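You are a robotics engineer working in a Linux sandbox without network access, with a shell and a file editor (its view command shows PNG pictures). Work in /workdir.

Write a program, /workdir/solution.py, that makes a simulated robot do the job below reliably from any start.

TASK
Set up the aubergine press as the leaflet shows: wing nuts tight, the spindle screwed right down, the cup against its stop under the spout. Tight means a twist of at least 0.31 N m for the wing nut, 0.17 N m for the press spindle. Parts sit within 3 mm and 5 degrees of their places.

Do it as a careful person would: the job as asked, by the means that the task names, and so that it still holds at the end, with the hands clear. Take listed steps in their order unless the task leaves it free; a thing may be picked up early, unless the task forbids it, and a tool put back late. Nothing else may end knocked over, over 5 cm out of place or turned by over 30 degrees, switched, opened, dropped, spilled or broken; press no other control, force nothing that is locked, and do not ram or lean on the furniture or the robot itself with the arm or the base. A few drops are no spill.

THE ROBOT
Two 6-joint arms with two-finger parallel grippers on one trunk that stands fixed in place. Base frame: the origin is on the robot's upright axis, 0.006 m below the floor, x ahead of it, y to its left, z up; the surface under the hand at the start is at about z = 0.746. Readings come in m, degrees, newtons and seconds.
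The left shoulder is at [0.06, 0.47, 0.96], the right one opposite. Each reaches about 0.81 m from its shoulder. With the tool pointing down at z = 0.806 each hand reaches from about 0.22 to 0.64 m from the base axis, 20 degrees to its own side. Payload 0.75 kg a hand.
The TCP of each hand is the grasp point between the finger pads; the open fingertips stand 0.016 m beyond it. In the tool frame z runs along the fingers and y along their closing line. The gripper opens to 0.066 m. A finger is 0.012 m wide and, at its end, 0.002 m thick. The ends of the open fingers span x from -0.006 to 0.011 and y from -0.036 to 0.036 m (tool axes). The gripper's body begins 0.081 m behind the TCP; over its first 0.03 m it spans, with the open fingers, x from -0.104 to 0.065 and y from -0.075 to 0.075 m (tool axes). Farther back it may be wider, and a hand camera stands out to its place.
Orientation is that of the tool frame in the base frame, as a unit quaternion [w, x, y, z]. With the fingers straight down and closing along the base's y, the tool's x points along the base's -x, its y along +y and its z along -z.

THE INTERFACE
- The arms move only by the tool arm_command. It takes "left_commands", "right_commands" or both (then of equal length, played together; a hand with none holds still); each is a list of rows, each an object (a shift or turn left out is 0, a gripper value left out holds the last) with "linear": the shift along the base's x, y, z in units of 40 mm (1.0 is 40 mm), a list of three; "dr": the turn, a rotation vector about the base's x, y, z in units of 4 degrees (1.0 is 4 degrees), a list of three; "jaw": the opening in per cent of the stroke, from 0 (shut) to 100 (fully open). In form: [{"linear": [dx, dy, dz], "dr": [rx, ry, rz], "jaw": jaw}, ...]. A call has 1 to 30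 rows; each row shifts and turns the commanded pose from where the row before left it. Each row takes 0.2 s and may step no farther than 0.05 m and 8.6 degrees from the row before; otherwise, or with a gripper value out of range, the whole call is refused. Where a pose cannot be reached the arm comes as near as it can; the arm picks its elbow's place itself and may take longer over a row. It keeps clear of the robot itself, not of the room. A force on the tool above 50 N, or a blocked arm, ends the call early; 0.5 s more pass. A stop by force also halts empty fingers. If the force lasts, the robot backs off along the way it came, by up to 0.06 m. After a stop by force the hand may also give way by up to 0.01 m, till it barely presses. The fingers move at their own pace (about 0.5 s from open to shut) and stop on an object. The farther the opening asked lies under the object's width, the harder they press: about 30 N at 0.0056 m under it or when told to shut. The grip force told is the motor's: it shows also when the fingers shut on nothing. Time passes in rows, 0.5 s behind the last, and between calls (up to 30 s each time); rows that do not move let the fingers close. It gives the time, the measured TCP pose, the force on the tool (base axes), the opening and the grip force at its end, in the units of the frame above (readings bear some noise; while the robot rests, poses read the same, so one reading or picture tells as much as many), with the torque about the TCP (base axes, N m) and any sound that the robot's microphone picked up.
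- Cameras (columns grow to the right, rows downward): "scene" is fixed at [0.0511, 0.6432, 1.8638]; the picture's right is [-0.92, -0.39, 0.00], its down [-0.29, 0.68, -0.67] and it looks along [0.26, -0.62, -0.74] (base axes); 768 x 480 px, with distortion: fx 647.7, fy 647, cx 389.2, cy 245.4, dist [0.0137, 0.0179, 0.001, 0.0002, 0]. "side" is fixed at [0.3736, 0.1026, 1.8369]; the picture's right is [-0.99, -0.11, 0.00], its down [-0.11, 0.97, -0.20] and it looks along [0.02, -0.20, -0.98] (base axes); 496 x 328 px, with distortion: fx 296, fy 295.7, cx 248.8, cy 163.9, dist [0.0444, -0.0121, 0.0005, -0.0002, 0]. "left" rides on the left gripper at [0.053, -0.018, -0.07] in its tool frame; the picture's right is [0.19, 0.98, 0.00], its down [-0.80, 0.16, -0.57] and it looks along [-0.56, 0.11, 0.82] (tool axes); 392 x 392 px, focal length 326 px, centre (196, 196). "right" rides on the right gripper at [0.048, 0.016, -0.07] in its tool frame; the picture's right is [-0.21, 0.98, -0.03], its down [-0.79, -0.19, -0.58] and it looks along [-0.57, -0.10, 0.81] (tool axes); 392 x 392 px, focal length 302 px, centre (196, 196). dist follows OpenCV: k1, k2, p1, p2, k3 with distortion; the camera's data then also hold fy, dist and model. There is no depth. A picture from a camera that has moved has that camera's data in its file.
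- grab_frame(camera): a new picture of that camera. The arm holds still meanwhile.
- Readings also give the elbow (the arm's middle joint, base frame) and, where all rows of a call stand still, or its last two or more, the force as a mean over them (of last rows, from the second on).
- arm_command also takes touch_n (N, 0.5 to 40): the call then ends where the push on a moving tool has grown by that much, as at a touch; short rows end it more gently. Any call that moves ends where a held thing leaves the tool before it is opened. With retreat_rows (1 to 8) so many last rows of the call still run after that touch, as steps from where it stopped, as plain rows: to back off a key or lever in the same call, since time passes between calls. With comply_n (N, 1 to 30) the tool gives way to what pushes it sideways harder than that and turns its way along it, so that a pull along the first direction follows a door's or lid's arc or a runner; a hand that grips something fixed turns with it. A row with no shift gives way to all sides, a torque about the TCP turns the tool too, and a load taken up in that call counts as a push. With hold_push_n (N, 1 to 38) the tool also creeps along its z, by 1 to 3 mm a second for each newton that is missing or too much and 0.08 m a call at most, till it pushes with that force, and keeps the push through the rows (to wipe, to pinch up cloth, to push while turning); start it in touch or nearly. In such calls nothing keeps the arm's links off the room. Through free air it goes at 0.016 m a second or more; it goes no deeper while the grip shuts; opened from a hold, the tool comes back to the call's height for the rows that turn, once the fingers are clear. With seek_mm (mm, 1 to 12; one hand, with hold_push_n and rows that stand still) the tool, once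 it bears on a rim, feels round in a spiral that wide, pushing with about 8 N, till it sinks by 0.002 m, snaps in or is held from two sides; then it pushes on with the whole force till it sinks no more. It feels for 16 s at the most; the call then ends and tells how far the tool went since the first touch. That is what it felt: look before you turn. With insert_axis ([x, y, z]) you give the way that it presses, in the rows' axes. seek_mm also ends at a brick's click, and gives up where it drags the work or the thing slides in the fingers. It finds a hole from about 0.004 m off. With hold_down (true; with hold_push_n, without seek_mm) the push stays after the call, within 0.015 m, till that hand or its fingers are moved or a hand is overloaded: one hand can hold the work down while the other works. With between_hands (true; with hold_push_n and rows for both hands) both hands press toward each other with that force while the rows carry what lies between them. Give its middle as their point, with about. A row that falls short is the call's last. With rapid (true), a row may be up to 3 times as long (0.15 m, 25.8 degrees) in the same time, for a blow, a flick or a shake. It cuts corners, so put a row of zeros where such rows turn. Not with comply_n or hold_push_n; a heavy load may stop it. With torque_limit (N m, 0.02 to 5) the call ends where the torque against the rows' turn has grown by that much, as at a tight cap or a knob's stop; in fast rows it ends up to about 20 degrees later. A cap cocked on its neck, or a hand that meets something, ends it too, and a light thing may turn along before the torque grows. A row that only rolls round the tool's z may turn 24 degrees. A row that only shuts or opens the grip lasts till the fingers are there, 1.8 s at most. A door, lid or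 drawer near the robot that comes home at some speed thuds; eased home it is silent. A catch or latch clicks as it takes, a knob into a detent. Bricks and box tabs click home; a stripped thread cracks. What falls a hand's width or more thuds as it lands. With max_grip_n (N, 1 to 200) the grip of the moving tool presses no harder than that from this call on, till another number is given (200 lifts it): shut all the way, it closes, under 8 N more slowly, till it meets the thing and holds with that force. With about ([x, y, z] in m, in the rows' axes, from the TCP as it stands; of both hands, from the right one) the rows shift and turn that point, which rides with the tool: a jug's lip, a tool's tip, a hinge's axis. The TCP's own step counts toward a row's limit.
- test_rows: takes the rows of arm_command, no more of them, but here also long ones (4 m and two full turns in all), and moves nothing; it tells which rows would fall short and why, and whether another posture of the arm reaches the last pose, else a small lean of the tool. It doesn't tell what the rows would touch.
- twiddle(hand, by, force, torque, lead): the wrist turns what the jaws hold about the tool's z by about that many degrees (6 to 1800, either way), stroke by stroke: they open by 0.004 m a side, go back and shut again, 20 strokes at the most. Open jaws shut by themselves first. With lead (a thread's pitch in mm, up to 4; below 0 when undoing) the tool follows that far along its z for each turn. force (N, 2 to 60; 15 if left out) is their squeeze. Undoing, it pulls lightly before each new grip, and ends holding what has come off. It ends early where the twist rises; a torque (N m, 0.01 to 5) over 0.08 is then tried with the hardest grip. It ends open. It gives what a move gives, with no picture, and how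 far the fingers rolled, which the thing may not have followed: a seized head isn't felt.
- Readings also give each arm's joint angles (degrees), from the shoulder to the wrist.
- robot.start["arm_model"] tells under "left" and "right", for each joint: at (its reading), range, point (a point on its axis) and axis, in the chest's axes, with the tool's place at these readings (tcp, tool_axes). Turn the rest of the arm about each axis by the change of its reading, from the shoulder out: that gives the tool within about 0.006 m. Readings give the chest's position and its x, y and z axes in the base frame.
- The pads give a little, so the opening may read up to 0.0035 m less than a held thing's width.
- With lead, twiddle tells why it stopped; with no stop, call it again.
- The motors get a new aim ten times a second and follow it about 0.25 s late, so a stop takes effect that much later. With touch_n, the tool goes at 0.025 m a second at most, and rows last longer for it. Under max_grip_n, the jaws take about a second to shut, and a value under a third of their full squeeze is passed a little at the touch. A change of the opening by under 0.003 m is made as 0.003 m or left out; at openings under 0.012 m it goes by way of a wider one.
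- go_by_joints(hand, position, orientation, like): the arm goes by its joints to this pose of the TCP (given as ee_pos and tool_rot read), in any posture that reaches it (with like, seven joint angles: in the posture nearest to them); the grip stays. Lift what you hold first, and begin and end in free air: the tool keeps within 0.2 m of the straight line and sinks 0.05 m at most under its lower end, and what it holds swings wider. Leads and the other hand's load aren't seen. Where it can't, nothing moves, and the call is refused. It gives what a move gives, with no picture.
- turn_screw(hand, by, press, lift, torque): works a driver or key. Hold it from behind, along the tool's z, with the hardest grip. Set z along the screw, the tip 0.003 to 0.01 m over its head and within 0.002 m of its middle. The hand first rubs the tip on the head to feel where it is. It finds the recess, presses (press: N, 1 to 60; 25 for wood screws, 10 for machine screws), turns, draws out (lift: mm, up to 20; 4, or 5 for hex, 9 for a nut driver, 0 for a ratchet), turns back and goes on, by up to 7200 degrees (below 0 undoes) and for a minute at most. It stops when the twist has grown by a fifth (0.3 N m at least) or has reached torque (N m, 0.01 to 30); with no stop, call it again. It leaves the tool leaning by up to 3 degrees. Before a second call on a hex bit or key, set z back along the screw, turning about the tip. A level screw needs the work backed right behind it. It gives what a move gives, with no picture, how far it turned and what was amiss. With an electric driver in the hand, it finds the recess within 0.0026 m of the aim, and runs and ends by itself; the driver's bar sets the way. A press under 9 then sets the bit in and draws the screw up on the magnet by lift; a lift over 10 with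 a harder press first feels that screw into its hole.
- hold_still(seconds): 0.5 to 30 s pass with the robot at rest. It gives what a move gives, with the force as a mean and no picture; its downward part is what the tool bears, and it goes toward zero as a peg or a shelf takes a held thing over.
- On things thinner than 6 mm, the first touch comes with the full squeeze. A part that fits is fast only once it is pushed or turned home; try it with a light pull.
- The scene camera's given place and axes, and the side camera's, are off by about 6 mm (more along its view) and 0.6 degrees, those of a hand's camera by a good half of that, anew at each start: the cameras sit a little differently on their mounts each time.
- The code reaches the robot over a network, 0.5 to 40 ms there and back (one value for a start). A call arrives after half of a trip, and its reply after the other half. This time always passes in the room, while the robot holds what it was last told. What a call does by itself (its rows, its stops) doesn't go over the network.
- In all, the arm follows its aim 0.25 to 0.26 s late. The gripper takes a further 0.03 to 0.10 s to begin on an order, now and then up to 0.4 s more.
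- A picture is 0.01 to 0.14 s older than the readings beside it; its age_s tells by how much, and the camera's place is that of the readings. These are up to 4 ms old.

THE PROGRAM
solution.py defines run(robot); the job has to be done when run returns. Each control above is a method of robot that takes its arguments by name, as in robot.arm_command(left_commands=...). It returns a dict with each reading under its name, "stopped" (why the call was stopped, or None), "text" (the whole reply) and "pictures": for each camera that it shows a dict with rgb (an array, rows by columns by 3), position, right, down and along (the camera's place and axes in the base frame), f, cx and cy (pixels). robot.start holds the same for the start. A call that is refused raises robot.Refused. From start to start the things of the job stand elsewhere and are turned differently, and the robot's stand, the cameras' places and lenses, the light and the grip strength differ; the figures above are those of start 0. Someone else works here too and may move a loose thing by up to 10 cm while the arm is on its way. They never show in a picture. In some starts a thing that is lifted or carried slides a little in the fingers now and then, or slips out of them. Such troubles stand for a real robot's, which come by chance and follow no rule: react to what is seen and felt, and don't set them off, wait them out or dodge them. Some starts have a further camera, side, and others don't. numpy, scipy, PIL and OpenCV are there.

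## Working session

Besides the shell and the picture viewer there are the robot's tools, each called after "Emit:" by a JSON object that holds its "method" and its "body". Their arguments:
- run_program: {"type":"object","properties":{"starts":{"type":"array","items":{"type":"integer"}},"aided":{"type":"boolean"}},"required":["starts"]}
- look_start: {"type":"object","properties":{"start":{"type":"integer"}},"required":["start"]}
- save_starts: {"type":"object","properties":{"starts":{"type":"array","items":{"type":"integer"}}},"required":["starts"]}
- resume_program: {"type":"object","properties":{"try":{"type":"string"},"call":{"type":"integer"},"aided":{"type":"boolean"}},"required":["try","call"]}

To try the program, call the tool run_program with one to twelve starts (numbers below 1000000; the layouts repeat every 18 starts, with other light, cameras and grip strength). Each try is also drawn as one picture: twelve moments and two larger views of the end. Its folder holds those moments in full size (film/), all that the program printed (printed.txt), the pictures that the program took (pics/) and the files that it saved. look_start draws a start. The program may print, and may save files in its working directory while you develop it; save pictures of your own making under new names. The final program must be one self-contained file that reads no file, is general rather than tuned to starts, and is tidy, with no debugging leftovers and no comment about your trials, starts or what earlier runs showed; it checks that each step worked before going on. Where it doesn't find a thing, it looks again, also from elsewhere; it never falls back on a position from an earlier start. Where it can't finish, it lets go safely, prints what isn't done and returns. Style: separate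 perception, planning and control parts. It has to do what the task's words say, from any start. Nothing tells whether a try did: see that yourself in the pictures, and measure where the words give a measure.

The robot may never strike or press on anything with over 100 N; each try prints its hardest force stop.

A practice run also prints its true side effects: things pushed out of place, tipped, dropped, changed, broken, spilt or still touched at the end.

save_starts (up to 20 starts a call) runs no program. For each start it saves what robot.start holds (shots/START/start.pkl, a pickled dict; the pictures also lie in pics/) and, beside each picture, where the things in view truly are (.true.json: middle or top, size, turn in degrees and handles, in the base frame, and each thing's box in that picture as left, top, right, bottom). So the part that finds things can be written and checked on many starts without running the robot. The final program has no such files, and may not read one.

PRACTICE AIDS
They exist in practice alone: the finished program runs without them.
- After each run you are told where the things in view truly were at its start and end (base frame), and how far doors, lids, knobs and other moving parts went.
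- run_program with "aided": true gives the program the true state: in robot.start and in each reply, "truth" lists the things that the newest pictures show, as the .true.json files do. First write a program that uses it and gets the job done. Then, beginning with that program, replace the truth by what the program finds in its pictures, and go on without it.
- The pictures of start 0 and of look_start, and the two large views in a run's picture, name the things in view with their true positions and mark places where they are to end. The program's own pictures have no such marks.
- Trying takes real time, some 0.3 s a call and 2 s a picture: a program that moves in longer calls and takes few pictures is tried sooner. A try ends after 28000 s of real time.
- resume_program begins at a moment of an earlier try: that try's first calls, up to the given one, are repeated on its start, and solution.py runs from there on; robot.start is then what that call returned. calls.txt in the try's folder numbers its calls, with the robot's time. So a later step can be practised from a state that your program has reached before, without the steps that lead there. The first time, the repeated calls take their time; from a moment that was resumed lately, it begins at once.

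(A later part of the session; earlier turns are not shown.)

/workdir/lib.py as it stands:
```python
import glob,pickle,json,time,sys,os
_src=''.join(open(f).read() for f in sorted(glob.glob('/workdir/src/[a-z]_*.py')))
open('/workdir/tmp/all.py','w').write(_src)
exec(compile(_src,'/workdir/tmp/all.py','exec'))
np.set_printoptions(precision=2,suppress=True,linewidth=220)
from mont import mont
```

```bash
cd /workdir && cat src/a_geom.py src/b_shapes.py
```

```text
"""Sets up the aubergine press with two soft six-joint arms.

Parts of this file: geometry, shapes, perception, planning, control, and the job itself.
Lengths are in metres and angles in radians unless a name says otherwise.
"""
import itertools
import math
from collections import namedtuple
from contextlib import suppress

import cv2
import numpy as np
from scipy import ndimage, sparse
from scipy.optimize import least_squares
from scipy.sparse.csgraph import connected_components
from scipy.spatial import ConvexHull
from scipy.spatial.transform import Rotation

DEG = math.pi / 180
MM = 1e-3
UP = np.array([0.0, 0.0, 1.0])
SIDE = {"left": 1.0, "right": -1.0}
OTHER = {"left": "right", "right": "left"}


class Trouble(Exception):
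    """A step did not work out."""


# ======================================================================================
# Geometry and kinematics
# ======================================================================================

UPPER_ARM, FOREARM, HAND_LENGTH = 0.3059, 0.3000, 0.1997
ELBOW_CRANK = 11.2 * DEG


def norm(v):
    return np.linalg.norm(v, axis=-1)


def unit(v):
    v = np.asarray(v, float)
    return v / np.maximum(np.linalg.norm(v, axis=-1, keepdims=True), 1e-12)


def level(v):
    return np.asarray(v, float) * [1.0, 1.0, 0.0]


def bearing(v):
    return math.atan2(v[1], v[0])


def along(heading):
    return np.array([math.cos(heading), math.sin(heading), 0.0])


def wrap(angle, period=2 * math.pi):
    return (angle + period / 2) % period - period / 2


def rot(vector):
    return cv2.Rodrigues(np.asarray(vector, float))[0]


def rotvec(matrix):
    return Rotation.from_matrix(matrix).as_rotvec()


def rot_z(a):
    c, s = math.cos(a), math.sin(a)
    return np.array([[c, -s, 0.0], [s, c, 0.0], [0.0, 0.0, 1.0]])


def rot_y(a):
    c, s = math.cos(a), math.sin(a)
    return np.array([[c, 0.0, s], [0.0, 1.0, 0.0], [-s, 0.0, c]])


def skew(v):
    s = np.zeros(v.shape + (3,))
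    s[..., 0, 1], s[..., 0, 2], s[..., 1, 2] = -v[..., 2], v[..., 1], -v[..., 0]
    return s - np.swapaxes(s, -1, -2)


class Pose:
    """A rigid frame: origin p, axes in the columns of r."""

    def __init__(self, p=(0.0, 0.0, 0.0), r=None):
        self.p = np.array(p, float)
        self.r = np.eye(3) if r is None else r

    def __matmul__(self, other):
        if isinstance(other, Pose):
            return Pose(self.p + self.r @ other.p, self.r @ other.r)
        return np.asarray(other, float) @ self.r.T + self.p

    def inverse(self):
        return Pose(-self.r.T @ self.p, self.r.T)

    def local(self, points):
        return (points - self.p) @ self.r

    def shifted(self, by):
        return Pose(self.p + by, self.r)

    def turned(self, vector, about=None):
        r = rot(vector)
        return Pose(self.p if about is None else about + r @ (self.p - about), r @ self.r)

    def minus(self, other):
        """The shift and the turn that lead from the other frame to this one."""
        return np.concatenate([self.p - other.p, rotvec(self.r @ other.r.T)])

    @property
    def yaw(self):
        return bearing(self.r[:, 0])

    @property
    def tilt(self):
        return math.acos(max(-1.0, min(1.0, self.r[2, 2])))


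def tool_axes(heading, lean, roll=0.0):
    """Fingers leaning from straight down toward the heading; without roll they close level."""
    return rot_z(heading) @ rot_y(math.pi - lean) @ rot_z(roll)


def shoulder(hand):
    return np.array([0.06, 0.47 * SIDE[hand], 0.96])


def skeleton(hand, q):
    """Elbow, wrist and tool pose of the nominal arm."""
    m = -SIDE[hand]
    waist = rot_z(m * q[0])
    elbow = shoulder(hand) + UPPER_ARM * (waist @ rot_y(q[1] + ELBOW_CRANK))[:, 2]
    forearm = waist @ rot_y(q[1] + q[2])
    wrist = elbow + FOREARM * forearm[:, 2]
    r = forearm @ rot_z(m * q[3]) @ rot_y(q[4]) @ rot_z(m * q[5])
    return elbow, wrist, Pose(wrist + HAND_LENGTH * r[:, 2], r)


def forward(hand, q):
    return skeleton(hand, q)[2]


def inverse(hand, tool):
    """Joints of the nominal arm, elbow up; beyond its reach the arm comes out stretched."""
    m = -SIDE[hand]
    w = tool.p - HAND_LENGTH * tool.r[:, 2] - shoulder(hand)
    d = math.sqrt(w @ w)
    c = max(-1.0, min(1.0, (d * d - UPPER_ARM ** 2 - FOREARM ** 2) / (2 * UPPER_ARM * FOREARM)))
    bend = math.acos(c)
    q1 = math.acos(w[2] / d) - math.atan2(FOREARM * math.sin(bend), UPPER_ARM + FOREARM * c) - ELBOW_CRANK
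    q2 = bend + ELBOW_CRANK
    e = (rot_z(bearing(w)) @ rot_y(q1 + q2)).T @ tool.r
    return np.array([m * bearing(w), q1, q2, m * math.atan2(e[1, 2], e[0, 2]),
                     math.acos(max(-1.0, min(1.0, e[2, 2]))), m * math.atan2(e[2, 1], -e[2, 0])])


def jacobian(hand, q, point=(0.0, 0.0, 0.0)):
    """How a point of the tool frame shifts, and the tool turns, with each joint."""
    elbow, wrist, tool = skeleton(hand, q)
    m = -SIDE[hand]
    across, wrist_bend = rot_z(m * q[0])[:, 1], tool.r @ rot_z(-m * q[5])[:, 1]
    axes = np.array([m * UP, across, across, m * unit(wrist - elbow), wrist_bend, m * tool.r[:, 2]])
    hinges = np.array([shoulder(hand), shoulder(hand), elbow, wrist, wrist, wrist])
    return np.hstack([np.cross(axes, tool @ point - hinges), axes]).T


def straight(start, goal, count):
    way = goal.minus(start)
    return [start.turned(t * way[3:]).shifted(t * way[:3]) for t in np.linspace(0, 1, count)]


def read_pose(reply, hand):
    w, x, y, z = reply[hand + "_tool_rot"]
    return Pose(reply[hand + "_ee_pos"], Rotation.from_quat([x, y, z, w]).as_matrix())


# ======================================================================================
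# Shapes (in millimetres, at scale 1; the scale is measured at each start)
# ======================================================================================

def spaced(length):
    """Fractions at which an edge of this length is sampled."""
    count = int(min(max(1.5 * abs(length) ** 0.6, 2), 60))
    return (np.arange(count) + 0.5) / count


class Tube:
    """An upright cylinder. It may have a bore, have six lobes, or be a sector (middle, half width in degrees)."""

    def __init__(self, radius, low, high, bore=0.0, at=(0.0, 0.0), sector=(0, 180), lobes=0.0):
        self.radius, self.low, self.high, self.bore, self.lobes = radius, low, high, bore, lobes
        self.at = np.array([*at, 0.0])
        self.middle, self.half = np.radians(sector)
        points, tangents = [], []
        for r, z in itertools.product((radius, bore) if bore else (radius,), (low, high)):
            a = self.middle + self.half * (2 * spaced(2 * self.half * r) - 1)
            outward = np.column_stack([np.cos(a), np.sin(a), 0 * a])
            points.append(self.at + (r + lobes * np.cos(6 * a))[:, None] * outward + z * UP)
            tangents.append(unit(r * np.cross(UP, outward) - 6 * lobes * np.sin(6 * a)[:, None] * outward))
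        self.points, self.tangents = np.vstack(points), np.vstack(tangents)
        self.heights = np.outer(low + (high - low) * spaced(high - low), UP)

    def outline(self, eye):
        e = eye - self.at
        graze = math.acos(min(1.0, self.radius / max(math.hypot(e[0], e[1]), 1e-6)))
        flanks = [self.at + self.radius * along(a) + self.heights for a in (bearing(e) - graze, bearing(e) + graze)
                  if abs(wrap(a - self.middle)) <= self.half and not self.lobes]
        return (np.vstack([self.points] + flanks),
                np.vstack([self.tangents, np.tile(UP, (len(flanks) * len(self.heights), 1))]))

    def hides(self, eye, points):
        p, d = points - self.at, eye - points
        a, b = d[:, 0] ** 2 + d[:, 1] ** 2 + 1e-9, p[:, 0] * d[:, 0] + p[:, 1] * d[:, 1]
        nearest = p[:, 0] ** 2 + p[:, 1] ** 2 - b * b / a
        planes = (np.array([[self.low + SKIN], [self.high - SKIN]]) - p[:, 2]) / (d[:, 2] + 1e-9)
        chord = np.sqrt(np.maximum((self.radius - SKIN) ** 2 - nearest, 0) / a)
        enter = np.maximum(np.maximum(planes.min(0), -b / a - chord), 0)
        leave = np.minimum(np.minimum(planes.max(0), -b / a + chord), 1)
        hidden = enter < leave
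        if self.bore:
            walls = [self.distance(points + t[:, None] * d) < -SKIN / 2 for t in (enter, leave)]
            hidden &= walls[0] | walls[1]
        return hidden

    def distance(self, points):
        p = points - self.at
        r = np.hypot(p[..., 0], p[..., 1])
        aside = np.maximum(r - self.radius, self.bore - r) if self.bore else r - self.radius - self.lobes
        if self.half < 3:
            aside = np.maximum(aside, r * (abs(wrap(np.arctan2(p[..., 1], p[..., 0]) - self.middle)) - self.half))
        beyond = np.maximum(self.low - p[..., 2], p[..., 2] - self.high)
        return np.where((aside > 0) & (beyond > 0), np.hypot(aside, beyond), np.maximum(aside, beyond))


class Hull:
    """The convex body that some corners span."""

    def __init__(self, corners):
        corners = np.array(corners, float)
        hull = ConvexHull(corners)
        self.planes = np.unique(hull.equations.round(5), axis=0)
        points, tangents, faces = [], [], []
        for i, neighbours in enumerate(hull.neighbors):
            for j in neighbours:
                if i < j and hull.equations[i, :3] @ hull.equations[j, :3] < 0.999:
                    a, b = corners[np.intersect1d(hull.simplices[i], hull.simplices[j])]
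                    for share in spaced(norm(b - a)):
                        points.append(a + share * (b - a))
                        tangents.append(unit(b - a))
                        faces.append(hull.equations[[i, j]])
        self.points, self.tangents, self.faces = np.array(points), np.array(tangents), np.array(faces)
        self.sharp = (self.faces[:, 0, :3] * self.faces[:, 1, :3]).sum(1) < 0.6

    def outline(self, eye):
        facing = self.faces @ [*eye, 1.0] > 0
        drawn = self.sharp | (facing[:, 0] != facing[:, 1])
        return self.points[drawn], self.tangents[drawn]

    def hides(self, eye, points):
        gap = points @ self.planes[:, :3].T + self.planes[:, 3] + SKIN
        rate = (eye - points) @ self.planes[:, :3].T + 1e-9
        enter = np.where(rate < 0, -gap / rate, 0).max(1, initial=0)
        return enter < np.where(rate > 0, -gap / rate, 1).min(1, initial=1)

    def distance(self, points):
        return (points @ self.planes[:, :3].T + self.planes[:, 3]).max(-1)


def box(xs, ys, zs):
    return Hull(list(itertools.product(xs, ys, zs)))


def cone(*rings):
    return Hull([1.004 * radius * along(a * DEG) + z * UP for radius, z in rings for a in range(0, 360, 12)])


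class Thing:
    """A body made of tubes and hulls, at a pose and a scale."""

    def __init__(self, kind, pose, scale=1.0, solids=None):
        self.kind, self.pose, self.scale = kind, pose, scale
        self.solids = SHAPES[kind] if solids is None else solids

    def at(self, pose, scale=None):
        return Thing(self.kind, pose, scale or self.scale, self.solids)

    def resting(self, floor, tilt):
        """The thing at this tilt, with its lowest point at this height."""
        tilted = self.at(Pose(r=rot_y(tilt) @ rot_z(30 * DEG * (tilt > 0))))
        return tilted.at(tilted.pose.shifted((floor - tilted.surface()[:, 2].min()) * UP))

    @property
    def fallen(self):
        return self.pose.tilt > 20 * DEG

    def point(self, x, y, z):
        return self.pose @ (np.array([x, y, z]) * self.scale * MM)

    def own(self, points):
        return self.pose.local(points) / (self.scale * MM)

    def outline(self, eye):
        """Points and tangents of the edges that an eye at this place sees."""
        e = self.own(eye)
        points, tangents = map(np.vstack, zip(*(s.outline(e) for s in self.solids)))
        for solid in self.solids:
            seen = ~solid.hides(e, points)
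            points, tangents = points[seen], tangents[seen]
        return self.pose @ (points * self.scale * MM), tangents @ self.pose.r.T

    def hides(self, eye, points):
        e, p = self.own(eye), self.own(points)
        return np.any([s.hides(e, p) for s in self.solids], axis=0)

    def distance(self, points):
        p = self.own(points)
        return np.min([s.distance(p) for s in self.solids], axis=0) * self.scale * MM

    def bounds_distance(self, points):
        """A quick figure that the distance is not under."""
        corners, p = np.vstack([s.points for s in self.solids]), self.own(points)
        return (np.maximum(corners.min(0) - p, p - corners.max(0)).max(-1) - 2) * self.scale * MM

    def surface(self):
        """Points on the thing's edges and on its upright faces."""
        layers = [s.points for s in self.solids]
        layers += [level(s.points[::3]) + h for s in self.solids if isinstance(s, Tube) for h in s.heights[1::3]]
        return self.pose @ (np.vstack(layers) * self.scale * MM)


def press_shape():
    solids = [box((-141.4, 80.4), (-116.1, 116.1), (0, PLATE_TOP)), cone((45, PLATE_TOP), (43, 22), (26, 27)),
              Tube(25.8, 22, 68), cone((68.6, 67.5), (72.6, 86)), Tube(69.6, 85, 86),
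              box((-92.9, -69), (-10.4, 10.4), (67.4, 70.5)),
              Tube(31.2, PLATE_TOP, 21.3, 26.7, at=(CUP_PLACE, 0), sector=(0, 90))]
    for s in (-1, 1):
        solids += [Tube(3.7, PLATE_TOP, ROD_TOP, at=(0, s * ROD_OFFSET)),
                   box((-92.9, -70), (s * 10.4, s * 13.0), (67.4, 81.7))]
    return solids


def wing(side):
    profile = ((6.5, 3), (12, 3), (23, 14.5), (21.8, 20), (19, 22.4), (15.5, 22.4), (12.5, 20.5), (6.5, 11))
    return Hull([(side * x, y, z) for x, z in profile for y in (-2.2, 2.2)])


def finger_shape(side, sections):
    return Hull([(x, side * y, z) for z, xs, ys in sections for x in xs for y in ys])


SKIN = 0.15
JAW_STROKE = 0.066
PLATE_TOP, DISH_FLOOR, ROD_TOP, ROD_OFFSET, CUP_PLACE = 15.0, 71.8, 195.4, 91.3, -105.3
TUBE_LENGTH, BAR_TOP, BOSS_TOP = 158.0, 14.1, 18.2
SHAPES = {
    "press": press_shape(),
    "basket": [Tube(48.7, 0, 81, 47.2), Tube(44, 0, 56.4)],
    "plunger": [Tube(43.7, 0, 13), Tube(15.1, 13, 45.7)],
    "tube": [Tube(10.05, 0, TUBE_LENGTH, 5.9)],
    "crossbar": [box((-109.3, 109.3), (-17.1, 17.1), (0, BAR_TOP)), Tube(14.3, BAR_TOP, BOSS_TOP, 7.6)]
    + [Tube(5.9, BAR_TOP - 1, BAR_TOP, at=(s * ROD_OFFSET, 0)) for s in (-1, 1)],
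    "nut": [Tube(9, 0, 11, 5.2), wing(-1), wing(1)],
    "spindle": [Tube(5.8, 0, 70.5), Tube(11.7, 70.5, 78.3), Tube(24.4, 78.3, 94.8, lobes=2.1)],
    "cup": [cone((24.3, 0), (28.6, 40.7)), Tube(25.1, 39.7, 40.7)],
    "block": [box((-101, 101), (-30.4, 30.4), (0, 32.5))],
    "leaflet": [Hull([(x, y, z) for x, z in ((-97, 0), (97, 0), (50, 268)) for y in (-212, 212)])],
    "gripper": [box((-19, 21), (-76, 76), (-106, -77)), box((-32, 28), (-28, 28), (-215, -106)),
                box((-107, -32), (-23, 23), (-146, -89))],
    "link": [Tube(33, -25, 325)],
    "trunk": [box((-300, 183), (-620, 620), (0, 838))] + [Tube(85, 835, 1000, at=(60, s * 470)) for s in (-1, 1)],
}
FINGER_SECTIONS = ((16, (-2, 8.5), (0, 1.5)), (-35, (-13, 19), (3.5, 22)), (-55, (-24, 31), (5.5, 26)),
                   (-80, (-17, 24), (6, 26)))
FINGERS = {s: [finger_shape(s, FINGER_SECTIONS[:2]), finger_shape(s, FINGER_SECTIONS[1:])] for s in (-1, 1)}
```

```bash
cd /workdir && cat src/d_vision.py; cat exp/_drop.py exp/drop1.py; cat build.py; ls exp; cat tmp/fd.py
```

```text
# ======================================================================================
# Perception: finding things and fitting their shapes to the edges in the pictures
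# ======================================================================================

EDGE_BINS = 8
KEY_HEIGHTS = {"press": (PLATE_TOP, 86), "basket": (81,), "plunger": (13, 45.7), "tube": (158,), "crossbar": (15,),
               "nut": (11, 22), "spindle": (94.8,), "cup": (41,), "block": (32.5,), "leaflet": (0, 268)}
SYMMETRY = {"press": 360, "leaflet": 360, "crossbar": 180, "block": 180, "nut": 180, "spindle": 60}


def levelled(view):
    """The picture at a standard brightness."""
    image = view.rgb.astype(np.float32)
    return cv2.GaussianBlur(image * np.float32(170 / max(np.percentile(image[::4, ::4].max(-1), 85), 30)), (0, 0), 0.6)


def slopes(image):
    return cv2.Scharr(image, -1, 1, 0, scale=1 / 32), cv2.Scharr(image, -1, 0, 1, scale=1 / 32)


def edge_field(image):
    """For each pixel the edge's strength (0 to 1) times the cosine and sine of twice its normal's angle."""
    gx, gy = slopes(image)
    xx, yy, xy = (cv2.transform(a * b, np.ones((1, 3))) for a, b in ((gx, gx), (gy, gy), (gx, gy)))
    size = np.sqrt(xx + yy) + 1e-3
    return cv2.merge([xx - yy, 2 * xy]) / (size * (size + 12))[..., None]


def edge_pyramid(view):
    """Edge strength by direction, pooled ever more coarsely."""
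    if "pyramid" not in view.cache:
        angles = 2 * math.pi * np.arange(EDGE_BINS) / EDGE_BINS
        maps = edge_field(levelled(view)) @ np.array([np.cos(angles), np.sin(angles)], np.float32)
        maps, view.cache["pyramid"] = np.clip(255 * maps, 0, 255).astype(np.uint8), []
        for _ in range(4):
            view.cache["pyramid"].append(cv2.GaussianBlur(maps, (0, 0), 0.6))
            maps = np.ascontiguousarray(cv2.dilate(maps, np.ones((3, 3)))[::2, ::2])
    return view.cache["pyramid"]


def edge_peaks(view, pixels, normals, reach):
    """Offsets and strengths of the edges that lie along each normal."""
    offsets = np.arange(-reach, reach + 0.01, 0.5)
    places = (pixels[:, None] + offsets[:, None] * normals[:, None]).astype(np.float32)
    if "slopes" not in view.cache:
        view.cache["slopes"] = slopes(levelled(view))
    gx, gy = (cv2.remap(g, places, None, cv2.INTER_CUBIC) for g in view.cache["slopes"])
    nx, ny = normals[:, None, :1], normals[:, None, 1:]
    g = np.maximum(norm(gx * nx + gy * ny) - norm(gy * nx - gx * ny), 0)
    before, here, after = g[:, :-2], g[:, 1:-1], g[:, 2:]
    fine = np.clip(0.5 * (before - after) / np.minimum(before - 2 * here + after, -1e-6), -0.5, 0.5)
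    return offsets[1:-1] + 0.5 * fine, ((here >= before) & (here > after)) * here ** 2 / (here ** 2 + 25)


def arm_screens(rig, view):
    """The parts of the robot that may hide something in this view."""
    return [body for hand in SIDE for body in rig.bodies(hand, view.joints[hand], view.openings[hand])
            if hand != view.name or body.kind == "finger"]


def unscreened(rig, view):
    """A mask of the pixels that do not show the robot."""
    if "unscreened" not in view.cache:
        grid = np.stack(np.meshgrid(*(np.arange(1.5, n, 4) for n in view.size)), -1)
        rays = view.rays(grid.reshape(-1, 2))
        hidden = np.any([b.hides(view.pose.p, view.pose.p + 3 * rays) for b in arm_screens(rig, view)], axis=0)
        hidden = cv2.resize(hidden.reshape(grid.shape[:2]).astype(np.float32), tuple(map(int, view.size)))
        view.cache["unscreened"] = cv2.erode((hidden < 0.1).astype(np.uint8), np.ones((7, 7)),
                                             borderType=cv2.BORDER_CONSTANT, borderValue=0)
    return view.cache["unscreened"]


def leeway(shift_mm, turn_deg, scale=0.0):
    return np.array([*np.multiply(shift_mm, MM), *np.radians(turn_deg), scale]) + 1e-7


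class EdgeFit:
    """Fits a thing's pose, and perhaps its scale, to the edges in some views.

    The spread tells how far the guess may be off. A thing in a hand is given and fitted in that
    hand's tool frame, and turns about the grasp point.
    """

    def __init__(self, rig, guess, views, spread, others=(), hand=None):
        self.rig, self.guess, self.views, self.spread, self.others = rig, guess, views, spread, others
        self.frames = [rig.tool(hand, v.joints[hand]) if hand else Pose() for v in views]
        self.pivot = np.zeros(3) if hand else guess.pose.p
        self.change, self.covariance = np.zeros(7), np.diag(spread ** 2)
        self.quality, self.weakest, self.count = 0.0, 0.0, 0
        self.search()
        for width in (1.3, 0.9, 0.7):
            self.refine(width)

    @property
    def thing(self):
        pose = self.guess.pose.turned(self.change[3:6], self.pivot).shifted(self.change[:3])
        return self.guess.at(pose, self.guess.scale * (1 + self.change[6]))

    def samples(self):
        """For each view that shows the thing: pixels, normals, and how the pixels follow the seven values."""
        thing = self.thing
        for view, frame in zip(self.views, self.frames):
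            points, tangents = thing.at(frame @ thing.pose).outline(view.pose.p)
            pixels = view.project(points)
            seen = view.contains(pixels)
            seen[seen] = unscreened(self.rig, view)[tuple(pixels[seen].round().astype(int).T[::-1])] > 0
            for other in self.others:
                seen[seen] = ~other.hides(view.pose.p, points[seen])
            if seen.sum() >= 8:
                d, p = view.derivative(points[seen]), frame.local(points[seen])
                normals = unit((d @ tangents[seen, :, None])[..., 0])[:, ::-1] * [1, -1]
                motion = np.concatenate([np.tile(np.eye(3), (len(p), 1, 1)), -skew(p - self.pivot - self.change[:3]),
                                         (p - thing.pose.p)[..., None]], 2)
                yield view, pixels[seen], normals, d @ frame.r @ motion

    def search(self):
        """Tries many poses and breeds the best, from coarse to fine."""
        random = np.random.default_rng(0)
        samples = [(view, *(a[::1 + len(pixels) // 120] for a in (pixels, normals, motion)))
                   for view, pixels, normals, motion in self.samples()]
        best = np.zeros((1, 7))
        for width in np.geomspace(1.2, 0.06, 7):
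            tries = best[random.integers(len(best), size=500)] + width * random.standard_normal((500, 7))
            tries = np.vstack([best, tries])
            score, count = 0.0, 10
            for view, pixels, normals, motion in samples:
                motion = motion * self.spread
                coarse = int(np.clip(math.log2(0.6 * width * norm(motion).mean() + 1e-9), 0, 3))
                maps = edge_pyramid(view)[coarse]
                at = ((pixels[..., None] + motion @ tries.T) / 2 ** coarse + 0.5).astype(int)
                bins = np.round(np.arctan2(normals[:, 1], normals[:, 0]) * EDGE_BINS / math.pi).astype(int) % EDGE_BINS
                score += maps[at[:, 1].clip(0, maps.shape[0] - 1), at[:, 0].clip(0, maps.shape[1] - 1),
                              bins[:, None]].sum(0) / 255
                count += len(pixels)
            best = tries[np.argsort(0.002 * (tries ** 2).sum(1) - score / count)[:25]]
        self.change = best[0] * self.spread

    def refine(self, width):
        """Draws the outline to the edges within the width (pixels); each view may be a little off as a whole."""
        terms = [(*edge_peaks(view, pixels, normals, 4), normals, (normals[:, None] @ motion)[:, 0], np.zeros(2))
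                 for view, pixels, normals, motion in self.samples()]
        step = np.zeros(7)
        for _ in range(5):
            h, g, hits = np.diag(self.spread ** -2.0), -self.change / self.spread ** 2, []
            shifts = []
            for offsets, strengths, normals, motion, shift in terms:
                pull = strengths * np.exp(-0.5 * ((offsets - (motion @ step + normals @ shift)[:, None]) / width) ** 2)
                pull /= pull.sum(1, keepdims=True) + 0.25
                hits.append(pull.sum())
                rows = np.hstack([motion, normals])
                a, b = (rows.T * pull.sum(1)) @ rows, rows.T @ (pull * offsets).sum(1)
                gain = np.linalg.solve(a[7:, 7:] + np.eye(2) / 0.3 ** 2, np.column_stack([a[7:, :7], b[7:]]))
                h, g = h + a[:7, :7] - a[:7, 7:] @ gain[:, :7], g + b[:7] - a[:7, 7:] @ gain[:, 7]
                shifts.append(gain)
            self.covariance = np.linalg.inv(h)
            step = self.covariance @ g
            for term, gain in zip(terms, shifts):
                term[4][:] = gain[:, 7] - gain[:, :7] @ step
        self.change = self.change + step
        counts = np.array([len(term[0]) for term in terms])
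        self.count = counts.sum()
        self.quality = sum(hits) / (0.8 * self.count + 10)
        self.weakest = ((np.array(hits) + 5) / (0.8 * counts + 5)).min(initial=self.quality)


class TableMap:
    """The edges of several views laid over each other at given heights, to tell where a thing may be."""

    CELL, CORNER, CELLS = 1.5 * MM, np.array([0.17, -0.68]), (580, 860)

    def __init__(self, rig, views):
        self.rig, self.views, self.fields = rig, views, {}

    def field(self, z):
        """The mean edge field, and the mean yellowness, in a level plane."""
        key = round(z / (2 * MM))
        if key not in self.fields:
            total, count = np.zeros(self.CELLS[::-1] + (3,), np.float32), np.zeros(self.CELLS[::-1], np.float32)
            for view in self.views:
                lens = np.array([[view.f, 0, view.centre[0]], [0, view.f, view.centre[1]], [0, 0, 1]])
                plane = np.column_stack([[self.CELL, 0, 0], [0, self.CELL, 0], [*self.CORNER, z] - view.pose.p])
                warp, flags = lens @ view.pose.r.T @ plane, cv2.INTER_LINEAR | cv2.WARP_INVERSE_MAP
                seen = cv2.warpPerspective(unscreened(self.rig, view), warp, self.CELLS, flags=flags)
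                seen *= np.add.outer(*(warp[2, i] * np.arange(self.CELLS[i]) for i in (1, 0))) > -warp[2, 2]
                x, y, w, h = cv2.boundingRect(seen)
                if min(w, h) > 8:
                    image = cv2.warpPerspective(levelled(view), warp @ [[1, 0, x], [0, 1, y], [0, 0, 1]], (w, h),
                                                flags=flags)
                    layers = np.dstack([edge_field(image), np.log((image[..., 1] + 10) / (image[..., 2] + 10))])
                    total[y:y + h, x:x + w] += layers * seen[y:y + h, x:x + w, None]
                    count += seen
            self.fields[key] = cv2.GaussianBlur(total / (count[..., None] + 1), (0, 0), 0.8)
        return self.fields[key]

    def match(self, thing, yaw):
        """How well the thing's level edges agree with the map at each place."""
        points, tangents = thing.at(Pose(r=rot_z(yaw) @ thing.pose.r)).outline(50 * UP)
        half = int(norm(level(points)).max() / self.CELL) + 2
        heights, score, count = np.array(KEY_HEIGHTS[thing.kind]) * thing.scale * MM, 0.0, 0
        for height in np.unique(points[:, 2].round(2)) if thing.fallen else heights:
            chosen = (abs(points[:, 2] - height) < 5 * MM) & (abs(tangents[:, 2]) < 0.9)
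            twice = 2 * np.arctan2(tangents[chosen, 1], tangents[chosen, 0])
            kernel = np.zeros((2 * half + 1, 2 * half + 1, 2), np.float32)
            cells = (points[chosen, :2] / self.CELL).round().astype(int) + half
            np.add.at(kernel, (cells[:, 1], cells[:, 0]), -np.column_stack([np.cos(twice), np.sin(twice)]))
            field = self.field(thing.pose.p[2] + height)
            score += sum(cv2.filter2D(field[..., i], -1, kernel[..., i], borderType=cv2.BORDER_CONSTANT)
                         for i in (0, 1))
            count += chosen.sum()
        return score / count

    def match_brass(self, thing, yaw):
        """How much yellower than its surroundings the thing's footprint is at each place."""
        points = thing.at(Pose(r=rot_z(yaw))).surface()
        half = int(norm(level(points)).max() / self.CELL) + 2
        kernel = np.zeros((2 * half + 1, 2 * half + 1), np.float32)
        kernel[tuple(((points[:, 1::-1] / self.CELL).round().astype(int) + half).T)] = 1
        yellow = cv2.GaussianBlur(self.field(thing.pose.p[2] + points[:, 2].mean())[..., 2], (0, 0), 1)
        return cv2.filter2D(cv2.morphologyEx(yellow, cv2.MORPH_TOPHAT, np.ones((25, 25))), -1, kernel / kernel.sum())

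    def candidates(self, thing, yaws):
        """Poses of a thing whose height, tilt and scale are known, the likeliest first."""
        best, best_yaw = np.full(self.CELLS[::-1], -1.0), np.zeros(self.CELLS[::-1])
        for yaw in yaws:
            score = (self.match_brass if thing.kind == "nut" else self.match)(thing, yaw)
            best_yaw[score > best] = yaw
            best = np.maximum(best, score)
        rows, columns = np.nonzero((best == ndimage.maximum_filter(best, 15)) & (best > 0.02))
        for i in np.argsort(-best[rows, columns]):
            place = self.CORNER + self.CELL * np.array([columns[i], rows[i]])
            yield thing.at(Pose([*place, thing.pose.p[2]], rot_z(best_yaw[rows[i], columns[i]]) @ thing.pose.r))
_ga=_Robot.__getattr__
DROP=dict(todo={},rnd=None)
def _ga2(s,name):
    f=_ga(s,name)
    if name!='arm_command': return f
    def g(**k):
        j=DEV['job']; st=[x.name for x in traceback.extract_stack()]
        for hand in list(j.scene.held):
            nm=j.origins[hand][0]; key=hand+'_commands'
            if DROP['todo'].get(nm) and key in k and 'insert' in st and 'move' in st:
                DROP['todo'][nm]-=1
                i=min(int(DROP['rnd'].integers(*DROP.get('rows',(2,11)))),len(k[key])-3); rows=[dict(r) for r in k[key][:i+3]]; rows[i]['jaw']=100.0
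                r=f(**{**k,key:rows}); say('DROPPED',nm,'row',i)
                return {**r,'stopped':'the held thing left the tool'}
        return f(**k)
    return g
_Robot.__getattr__=_ga2
_ga=_Robot.__getattr__
DROP=dict(todo={},rnd=None)
def _ga2(s,name):
    f=_ga(s,name)
    if name!='arm_command': return f
    def g(**k):
        j=DEV['job']; st=[x.name for x in traceback.extract_stack()]
        for hand in list(j.scene.held):
            nm=j.origins[hand][0]; key=hand+'_commands'
            if DROP['todo'].get(nm) and key in k and 'insert' in st and 'move' in st:
                DROP['todo'][nm]-=1
                i=min(int(DROP['rnd'].integers(*DROP.get('rows',(2,11)))),len(k[key])-3); rows=[dict(r) for r in k[key][:i+3]]; rows[i]['jaw']=100.0
                r=f(**{**k,key:rows}); say('DROPPED',nm,'row',i)
                return {**r,'stopped':'the held thing left the tool'}
        return f(**k)
    return g
_Robot.__getattr__=_ga2
def experiment(j):
    DROP['rnd']=np.random.default_rng(int(j.link.reply['pictures']['scene']['rgb'].sum()))
    j.get_ready(); T=j.scene.things
    T['real bar']=T['crossbar']
    for step in (STEPS[2],STEPS[3],STEPS[7]):
        if step.name=='spindle':
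            T['crossbar']=T['crossbar'].at(place_of(STEPS[4],j.scene).poses[0])
        DROP['todo'][step.name]=1
        for _ in range(3):
            try: j.bring(step)
            except Trouble as e: say('MISHAP',e); break
        j.make_safe(); T['crossbar']=T['real bar']
        last=T[step.name]; hand='left' if last.pose.p[1]>-0.05 else 'right'
        j.park(OTHER[hand]); j.arms[hand].jaws(JAW_STROKE)
        below=level(last.pose.p)+j.rig.table*UP
        around=np.array([below+0.08*along(a*DEG)+0.02*UP for a in range(0,360,45)])
        V=j.look(hand,around,0.36,3,[Thing("zone",Pose(below),solids=[Tube(130,0,60)])])
        j.park(hand); W=j.survey()
        say('DATA',step.name,[v.n for v in V],[v.n for v in W],last.pose.p/MM)
        j.view('scene'); say('TRUE',tr(PARTS[step.name]))
        T[step.name]=last.at(Pose([2,2,0]))
#!/usr/bin/env python3
"""build.py final | build.py EXP [RUN CALL]"""
import sys,glob,pickle,zlib,base64,re
src=''.join(open(f).read() for f in sorted(glob.glob('/workdir/src/[a-z]_*.py')))
if sys.argv[1]=='final':
    src=re.sub(r'(?m)^ *say\(.*\n','',src)
else:
    R={}
    for run,n in zip(sys.argv[2::2],sys.argv[3::2]):
        C=pickle.load(open(f'/workdir/runs/{run}/log.pkl','rb'))['calls']; n=int(n); C=[c for c in C if c['n']<=n]
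        print(C[-1]['n'],C[-1]['name'],C[-1]['where'])
        rep=[c['reply'] for c in C if 'left_ee_pos' in c['reply']][-1]
        R[rep['clock']]=dict(n=n,state=C[-1]['state'],reply=rep)
    R=base64.b64encode(zlib.compress(pickle.dumps(R))).decode() if R else None
    src+=open('/workdir/dev/wrap.py').read()+f'RESUME={R!r}\n'+open(f'/workdir/exp/{sys.argv[1]}.py').read()
import lint; lint.check(src,sys.argv[1]=='final'); compile(src,'solution.py','exec'); open('/workdir/solution.py','w').write(src)
_drop.py
_head.py
all.py
b1.py
drop1.py
e1.py
e2.py
e3.py
n1.py
nut.py
s1.py
s2.py
s3.py
s4.py
t1.py
t2.py
t3.py
tour.py
x1.py
x2.py
x3.py
x4.py
from rl import *
import re,time
def cases(pat='034*'):
    for d in sorted(glob.glob('runs/'+pat)):
        R=Run(os.path.basename(d))
        for l in open(d+'/say.txt'):
            m=re.match(r'\[(\d+)\] DATA (.*?) (\[.*?\]) (\[.*?\])',l)
            if m:
                n,name,V,W=int(m[1]),m[2],eval(m[3]),eval(m[4])
                T=[t for t in R.truth(n+1,PARTS[name])]
                yield R,n,name,V,W,T
def mid(t): return t.point(0,0,79 if t.kind=='tube' else 47.4)
```

```bash
cd /workdir && cat rl.py; cat exp/all.py exp/_dev.py 2>/dev/null | head -150; ls runs | tail -30
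```

```text
"""run-log loader"""
from lib import *
def _tp(t): return Thing(t[0],Pose(t[1],t[2]),t[3])
class Run:
    def __init__(s,d):
        s.d=d=sorted(glob.glob(f'/workdir/runs/{d}'))[-1]; L=pickle.load(open(d+'/log.pkl','rb'))
        s.calls={c['n']:c for c in L['calls']}; s.fits=L['fits']; s.vi=L['views']; s.last=max(s.calls); s._v={}
        fs=[f for f in sorted(glob.glob(d+'/pics/*.png'),key=lambda f:int(os.path.basename(f).split('_')[0])) if not os.path.basename(f).startswith('000')]
        ns=[n for n,c in s.calls.items() if c['name']=='grab_frame']; s.files=dict(zip(ns[::-1],fs[::-1]))
    def rig(s,n=None):
        st=s.calls[n or s.last]['state']; r=Rig({'pictures':{}}); r.mounts={k:Pose(*m) for k,m in st['mounts'].items()}; r.errors={k:e.copy() for k,e in st['errors'].items()}; r.table=st['table']; return r
    def scene(s,n=None):
        st=s.calls[n or s.last]['state']; sc=Scene(s.rig(n)); sc.things={k:_tp(t) for k,t in st['things'].items()}; sc.held={k:_tp(t) for k,t in st['held'].items()}; return sc
    def reply(s,n):
        while 'left_ee_pos' not in s.calls[n]['reply']: n-=1
        return s.calls[n]['reply']
    def q(s,n,h): return inverse(h,read_pose(s.reply(n),h))
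    def planner(s,n):
        sc=s.scene(n); p=Planner(sc.rig,sc); p.note_arms({h:s.q(n,h) for h in SIDE},{h:s.reply(n)[h+'_opening'] for h in SIDE}); return p
    def view(s,n,rig=None):
        name,j,o=s.vi[n]; pic={**s.calls[n]['reply']['pictures'][name],'rgb':cv2.imread(s.files[n])[...,::-1]}
        v=(rig or s.rig()).view(name,pic,j,o); v.n=n; return v
    def views(s,a=0,b=10**9,rig=None): rig=rig or s.rig(); return [s.view(n,rig) for n in sorted(s.vi) if a<=n<=b]
    def truth(s,n,name=None):
        T=s.calls[n]['reply'].get('truth') or []
        return [t for t in T if name is None or name in t['name']]
    def show(s,ns,cols=4,sc=1.0,out='tmp/a.png'): mont([cv2.imread(s.files[n]) for n in ns if n in s.files],out,cols,sc,[str(n) for n in ns if n in s.files])
def crop(v,things,size=400,centre=None,rad=None,raw=False,dots=True,others=()):
    if centre is None:
        p=things[0].surface(); px=v.project(p); ok=v.contains(px,0); px=px[ok] if ok.any() else v.centre[None]+[[-190,-190],[190,190]]; lo,hi=px.min(0),px.max(0); c=(lo+hi)/2; h=(hi-lo).max()*0.6+6
    else: c=v.project(centre); h=rad*v.f/v.pose.local(centre)[2]
    k=size/2/h; M=np.array([[k,0,size/2-k*c[0]],[0,k,size/2-k*c[1]]])
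    im=cv2.warpAffine(v.rgb[...,::-1],M,(size,size),flags=cv2.INTER_CUBIC)
    im=(255*np.clip(im*(0.8/np.percentile(v.rgb.max(-1),90)),0,1)**0.75).astype(np.uint8); out=[im.copy()] if raw else []
    for th in things if dots else []:
        p,_=th.outline(v.pose.p)
        for o in list(things)+list(others):
            if o is not th and len(p): p=p[~o.hides(v.pose.p,p)]
        for q in v.project(p)*k+M[:,2]:
            if abs(q).max()<2000: cv2.circle(im,tuple((q*8).round().astype(int)),9,(0,255,0) if th is things[0] else (255,0,255),-1,cv2.LINE_AA,3)
    cv2.putText(im,'%s %s'%(getattr(v,'n',''),v.name),(3,14),0,0.45,(0,255,255),1)
    return out+[im]
def showfits(R,ids,size=320,cols=4,raw=False,full=False):
    ims=[]
    for i in ids:
        f=R.fits[i]; rig=R.rig(f['n']); th=_tp(f['thing'])
        for n in f['views']:
            v=R.view(n,rig); t=th.at(rig.tool(f['hand'],v.joints[f['hand']])@th.pose) if f['hand'] else th
            o=crop(v,[t],size,raw=raw,others=[_tp(o) for o in f['others']],**(dict(centre=v.pose@[0,0,1],rad=196/v.f) if full else {})); cv2.putText(o[-1],'#%d q%.2f'%(i,f['quality']),(3,30),0,0.45,(0,255,255),1); ims+=o
    mont(ims,'tmp/a.png',cols)
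def experiment(j):
    try:
        j.get_ready()
        for n,t in j.scene.things.items(): say(n,t.pose.p/MM,'%.1f %.3f'%(t.pose.yaw/DEG,t.scale))
        j.work(); print('DONE')
    finally:
        j.clear_hands()
        j.view('scene'); say('clock %.0f'%j.link.reply['clock'])
030_start51
031_start28
031_start40
031_start47
031_start50
032_start54
032_start55
032_start58
032_start60
032_start64
032_start65
032_start68
032_start71
033_start100
033_start101
033_start102
033_start103
033_start104
033_start105
033_start106
033_start107
033_start108
034_start0
034_start1
034_start2
034_start3
034_start4
034_start5
034_start6
034_start7
```

```bash
cd /workdir && ls -lt tmp | head -20; grep -h -E "DATA|TRUE" runs/034_start0/say.txt | cut -c1-260; cat dev/wrap.py
```

```text
total 161256
-rw-r--r-- 1 agent agent     1640 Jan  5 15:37 o2.txt
-rw-r--r-- 1 agent agent     1133 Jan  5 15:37 o1.txt
-rw-r--r-- 1 agent agent   115771 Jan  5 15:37 all.py
-rw-r--r-- 1 agent agent     1086 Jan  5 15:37 x.py
-rw-r--r-- 1 agent agent     5868 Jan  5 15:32 e.py
-rw-r--r-- 1 agent agent      480 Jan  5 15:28 fd.py
-rw-r--r-- 1 agent agent  1821886 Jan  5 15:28 a.png
-rw-r--r-- 1 agent agent     1024 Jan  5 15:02 slips.py
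-rw-r--r-- 1 agent agent  1383766 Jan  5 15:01 b.png
-rw-r--r-- 1 agent agent      542 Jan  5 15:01 pp.py
-rw-r--r-- 1 agent agent     1942 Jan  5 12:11 e3.py
-rw-r--r-- 1 agent agent     1085 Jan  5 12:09 bt.py
-rw-r--r-- 1 agent agent      971 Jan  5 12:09 held.py
-rw-r--r-- 1 agent agent     2566 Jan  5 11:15 e2.py
-rw-r--r-- 1 agent agent     1038 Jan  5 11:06 e1.py
-rw-r--r-- 1 agent agent      690 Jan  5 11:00 s18.py
-rw-r--r-- 1 agent agent    24372 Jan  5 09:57 crank.txt
-rw-r--r-- 1 agent agent     1240 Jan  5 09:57 crank.py
-rw-r--r-- 1 agent agent     8778 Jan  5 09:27 edit_crank.py
[145] DATA first tube [84, 87, 89] [92, 93, 95, 97, 99, 101, 103, 105, 107, 109, 111, 113, 115, 117, 121, 123, 125, 127, 129, 131, 133, 135, 137, 139, 141, 143] [ 499.01 -368.28 1001.32]
[146] TRUE [0.5, -0.376, 0.858] yaw -13.0 tilt 0 z [0.779, 0.937] ; [0.516, -0.437, 0.858] yaw 5.0 tilt 0 z [0.779, 0.937]
[268] DATA second tube [209, 211, 213] [215, 216, 218, 220, 222, 224, 226, 228, 230, 232, 234, 236, 238, 240, 244, 246, 248, 250, 252, 254, 256, 258, 260, 262, 264, 266] [ 498.56 -338.21  877.7 ]
[269] TRUE [0.499, -0.373, 0.858] yaw -14.0 tilt 0 z [0.779, 0.937] ; [0.516, -0.437, 0.858] yaw 4.0 tilt 0 z [0.779, 0.937]
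[353] DATA spindle [294, 296, 298] [300, 301, 303, 305, 307, 309, 311, 313, 315, 317, 319, 321, 323, 325, 329, 331, 333, 335, 337, 339, 341, 343, 345, 347, 349, 351] [ 594.46 -353.75  915.03]
[354] TRUE [0.543, -0.375, 0.763] yaw -177.0 tilt 76 z [0.716, 0.81]


# ---- development wrapper ----
import pickle,time,base64,zlib,traceback
np.set_printoptions(precision=2,suppress=True,linewidth=220)
DEV=dict(calls=[],fits=[],views={},n=0,job=None,t0=time.time())
def _pt(t): return (t.kind,t.pose.p.copy(),t.pose.r.copy(),t.scale)
def _tp(t): return Thing(t[0],Pose(t[1],t[2]),t[3])
def _snap(j):
    return dict(mounts={k:(m.p,m.r) for k,m in j.rig.mounts.items()},errors={k:e.copy() for k,e in j.rig.errors.items()},table=j.rig.table,
        things={k:_pt(t) for k,t in j.scene.things.items()},held={k:_pt(t) for k,t in j.scene.held.items()},
        arms={h:{k:(v.copy() if hasattr(v,'copy') else v) for k,v in vars(a).items() if k not in('link','rig')} for h,a in j.arms.items()},fixed=list(j.fixed_cameras),loose=set(j.scene.loose),origins={h:(n,p.p,p.r) for h,(n,p) in j.origins.items()})
def _restore(j,s):
    j.rig.mounts={k:Pose(*m) for k,m in s['mounts'].items()}; j.rig.errors=s['errors']; j.rig.table=s['table']
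    j.scene.things.update({k:_tp(t) for k,t in s['things'].items()}); j.scene.held.update({k:_tp(t) for k,t in s['held'].items()})
    for h,a in j.arms.items(): vars(a).update(s['arms'][h])
    j.fixed_cameras=s['fixed']; j.scene.loose=s.get('loose',set(PARTS)); j.origins={h:(o[0],Pose(*o[1:])) for h,o in s.get('origins',{}).items()}
_LOG=open('say.txt','w')
def say(*a): print('[%d]'%DEV['n'],*a,flush=True,file=_LOG)
class _Robot:
    def __init__(s,r,start=None): s.r=r; s.start=start or r.start; s.Refused=r.Refused
    def __getattr__(s,name):
        def f(**k):
            if DEV['calls'] and DEV['job']:
                a=DEV['calls'][-1]['state']['arms']; st=DEV['calls'][-1]['state']=_snap(DEV['job'])
                for h in a: st['arms'][h]={**a[h],'bias':st['arms'][h]['bias']}
            DEV['n']+=1
            where='>'.join(f.name for f in traceback.extract_stack()[4:-1] if f.name not in('call','send','<listcomp>'))
            try: r=getattr(s.r,name)(**k)
            except s.Refused as e: say('REFUSED',name,e); raise
            if r.get('stopped'): say('STOPPED',r['stopped'],where)
            if r.get('truth'): DEV['truth']={**DEV.get('truth',{}),'now':r['truth']}
            for l in r['text'].splitlines():
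                if 'sound' in l or 'heard' in l: say('SOUND',l,where)
            small={**r,'pictures':{n:{a:b for a,b in p.items() if a!='rgb'} for n,p in (r.get('pictures') or {}).items()}}
            DEV['calls'].append(dict(n=DEV['n'],name=name,args=k,reply=small,where=where,state=_snap(DEV['job'])))
            return r
        return f
_vi=View.__init__
def _view_init(s,*a):
    _vi(s,*a); s.n=DEV['n']; DEV['views'][s.n]=(s.name,s.joints,s.openings)
View.__init__=_view_init
_fi=EdgeFit.__init__
def _fit_init(s,rig,guess,views,spread,others=(),hand=None):
    _fi(s,rig,guess,views,spread,others,hand)
    DEV['fits'].append(dict(n=DEV['n'],guess=_pt(guess),thing=_pt(s.thing),views=[v.n for v in views],spread=spread,others=[_pt(o) for o in others],hand=hand,quality=s.quality,count=s.count))
    if len(views)<9: say('  fit#%d'%(len(DEV['fits'])-1),guess.kind,hand or '',[v.n for v in views],'q%.2f n%d'%(s.quality,s.count),'d',s.change[:3]/MM,s.change[3:6]/DEG)
EdgeFit.__init__=_fit_init
def run(robot):
    R=pickle.loads(zlib.decompress(base64.b64decode(RESUME))) if RESUME else None
    if R: R=R[min(R,key=lambda c:abs(c-robot.start['clock']))]
    j=DEV['job']=(globals().get('Job') or Skills)(_Robot(robot,R and {**R['reply'],**{k:v for k,v in robot.start.items()},'pictures':{}}))
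    if R: _restore(j,R['state']); DEV['n']=R['n']
    try: experiment(j)
    except Exception as e: say(traceback.format_exc()); print('FAILED',DEV['n'],repr(e),'>'.join(f.name for f in traceback.extract_tb(e.__traceback__)[2:]))
    finally:
        say('real time %.0f s, cpu %.0f s'%(time.time()-DEV['t0'],time.process_time()))
        pickle.dump({k:DEV[k] for k in('calls','fits','views')},open('log.pkl','wb'))
TN={'basket':'basket','plunger':'plunger','tube':'tube','crossbar':'crossbar','nut':'nut','spindle':'spindle','cup':'cup','block':'block'}
def tr(kind,near=None):
    T=[t for t in DEV.get('truth',{}).get('now',[]) if kind in t['name']]
    if near is not None and T: T=[min(T,key=lambda t:norm(np.array([*t['centre'][:2],t['foot_top_z'][0]])-near))]
    return ' ; '.join('%s yaw %s tilt %s z %s'%(t['centre'],t['yaw'],t['tilt'],t['foot_top_z'])+''.join(' %s=%s'%kv for kv in t.items() if kv[0] not in('name','centre','yaw','tilt','foot_top_z','size')) for t in T)
def self_text(a):
    r=a.link.reply; return 'head %.1f F %s T %s roll %.2f open %.1f'%(a.heading/DEG,r[a.hand+'_force'],r[a.hand+'_ft_torque'],-a.tool.r[:,2]@r[a.hand+'_ft_torque'],a.opening/MM)
def rng(j,h,tool,c):
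    ok=lambda a: strain(j.rig.joints(h,tool.turned(a*DEG*UP,c)))<math.inf
    lo=hi=0
    while ok(lo-3) and lo>-180: lo-=3
    while ok(hi+3) and hi<180: hi+=3
    return lo,hi
def rep(j,h,tag,kind='nut',i=0):
    a=j.arms[h]; r=j.link.reply
    say(tag,tr(kind).split(';')[i],'F',r[h+'_force'],'T',r[h+'_ft_torque'],'open %.1f'%(a.opening/MM),'aim-q',(a.aim+a.band(a.q)[0]-a.q)/DEG)
```

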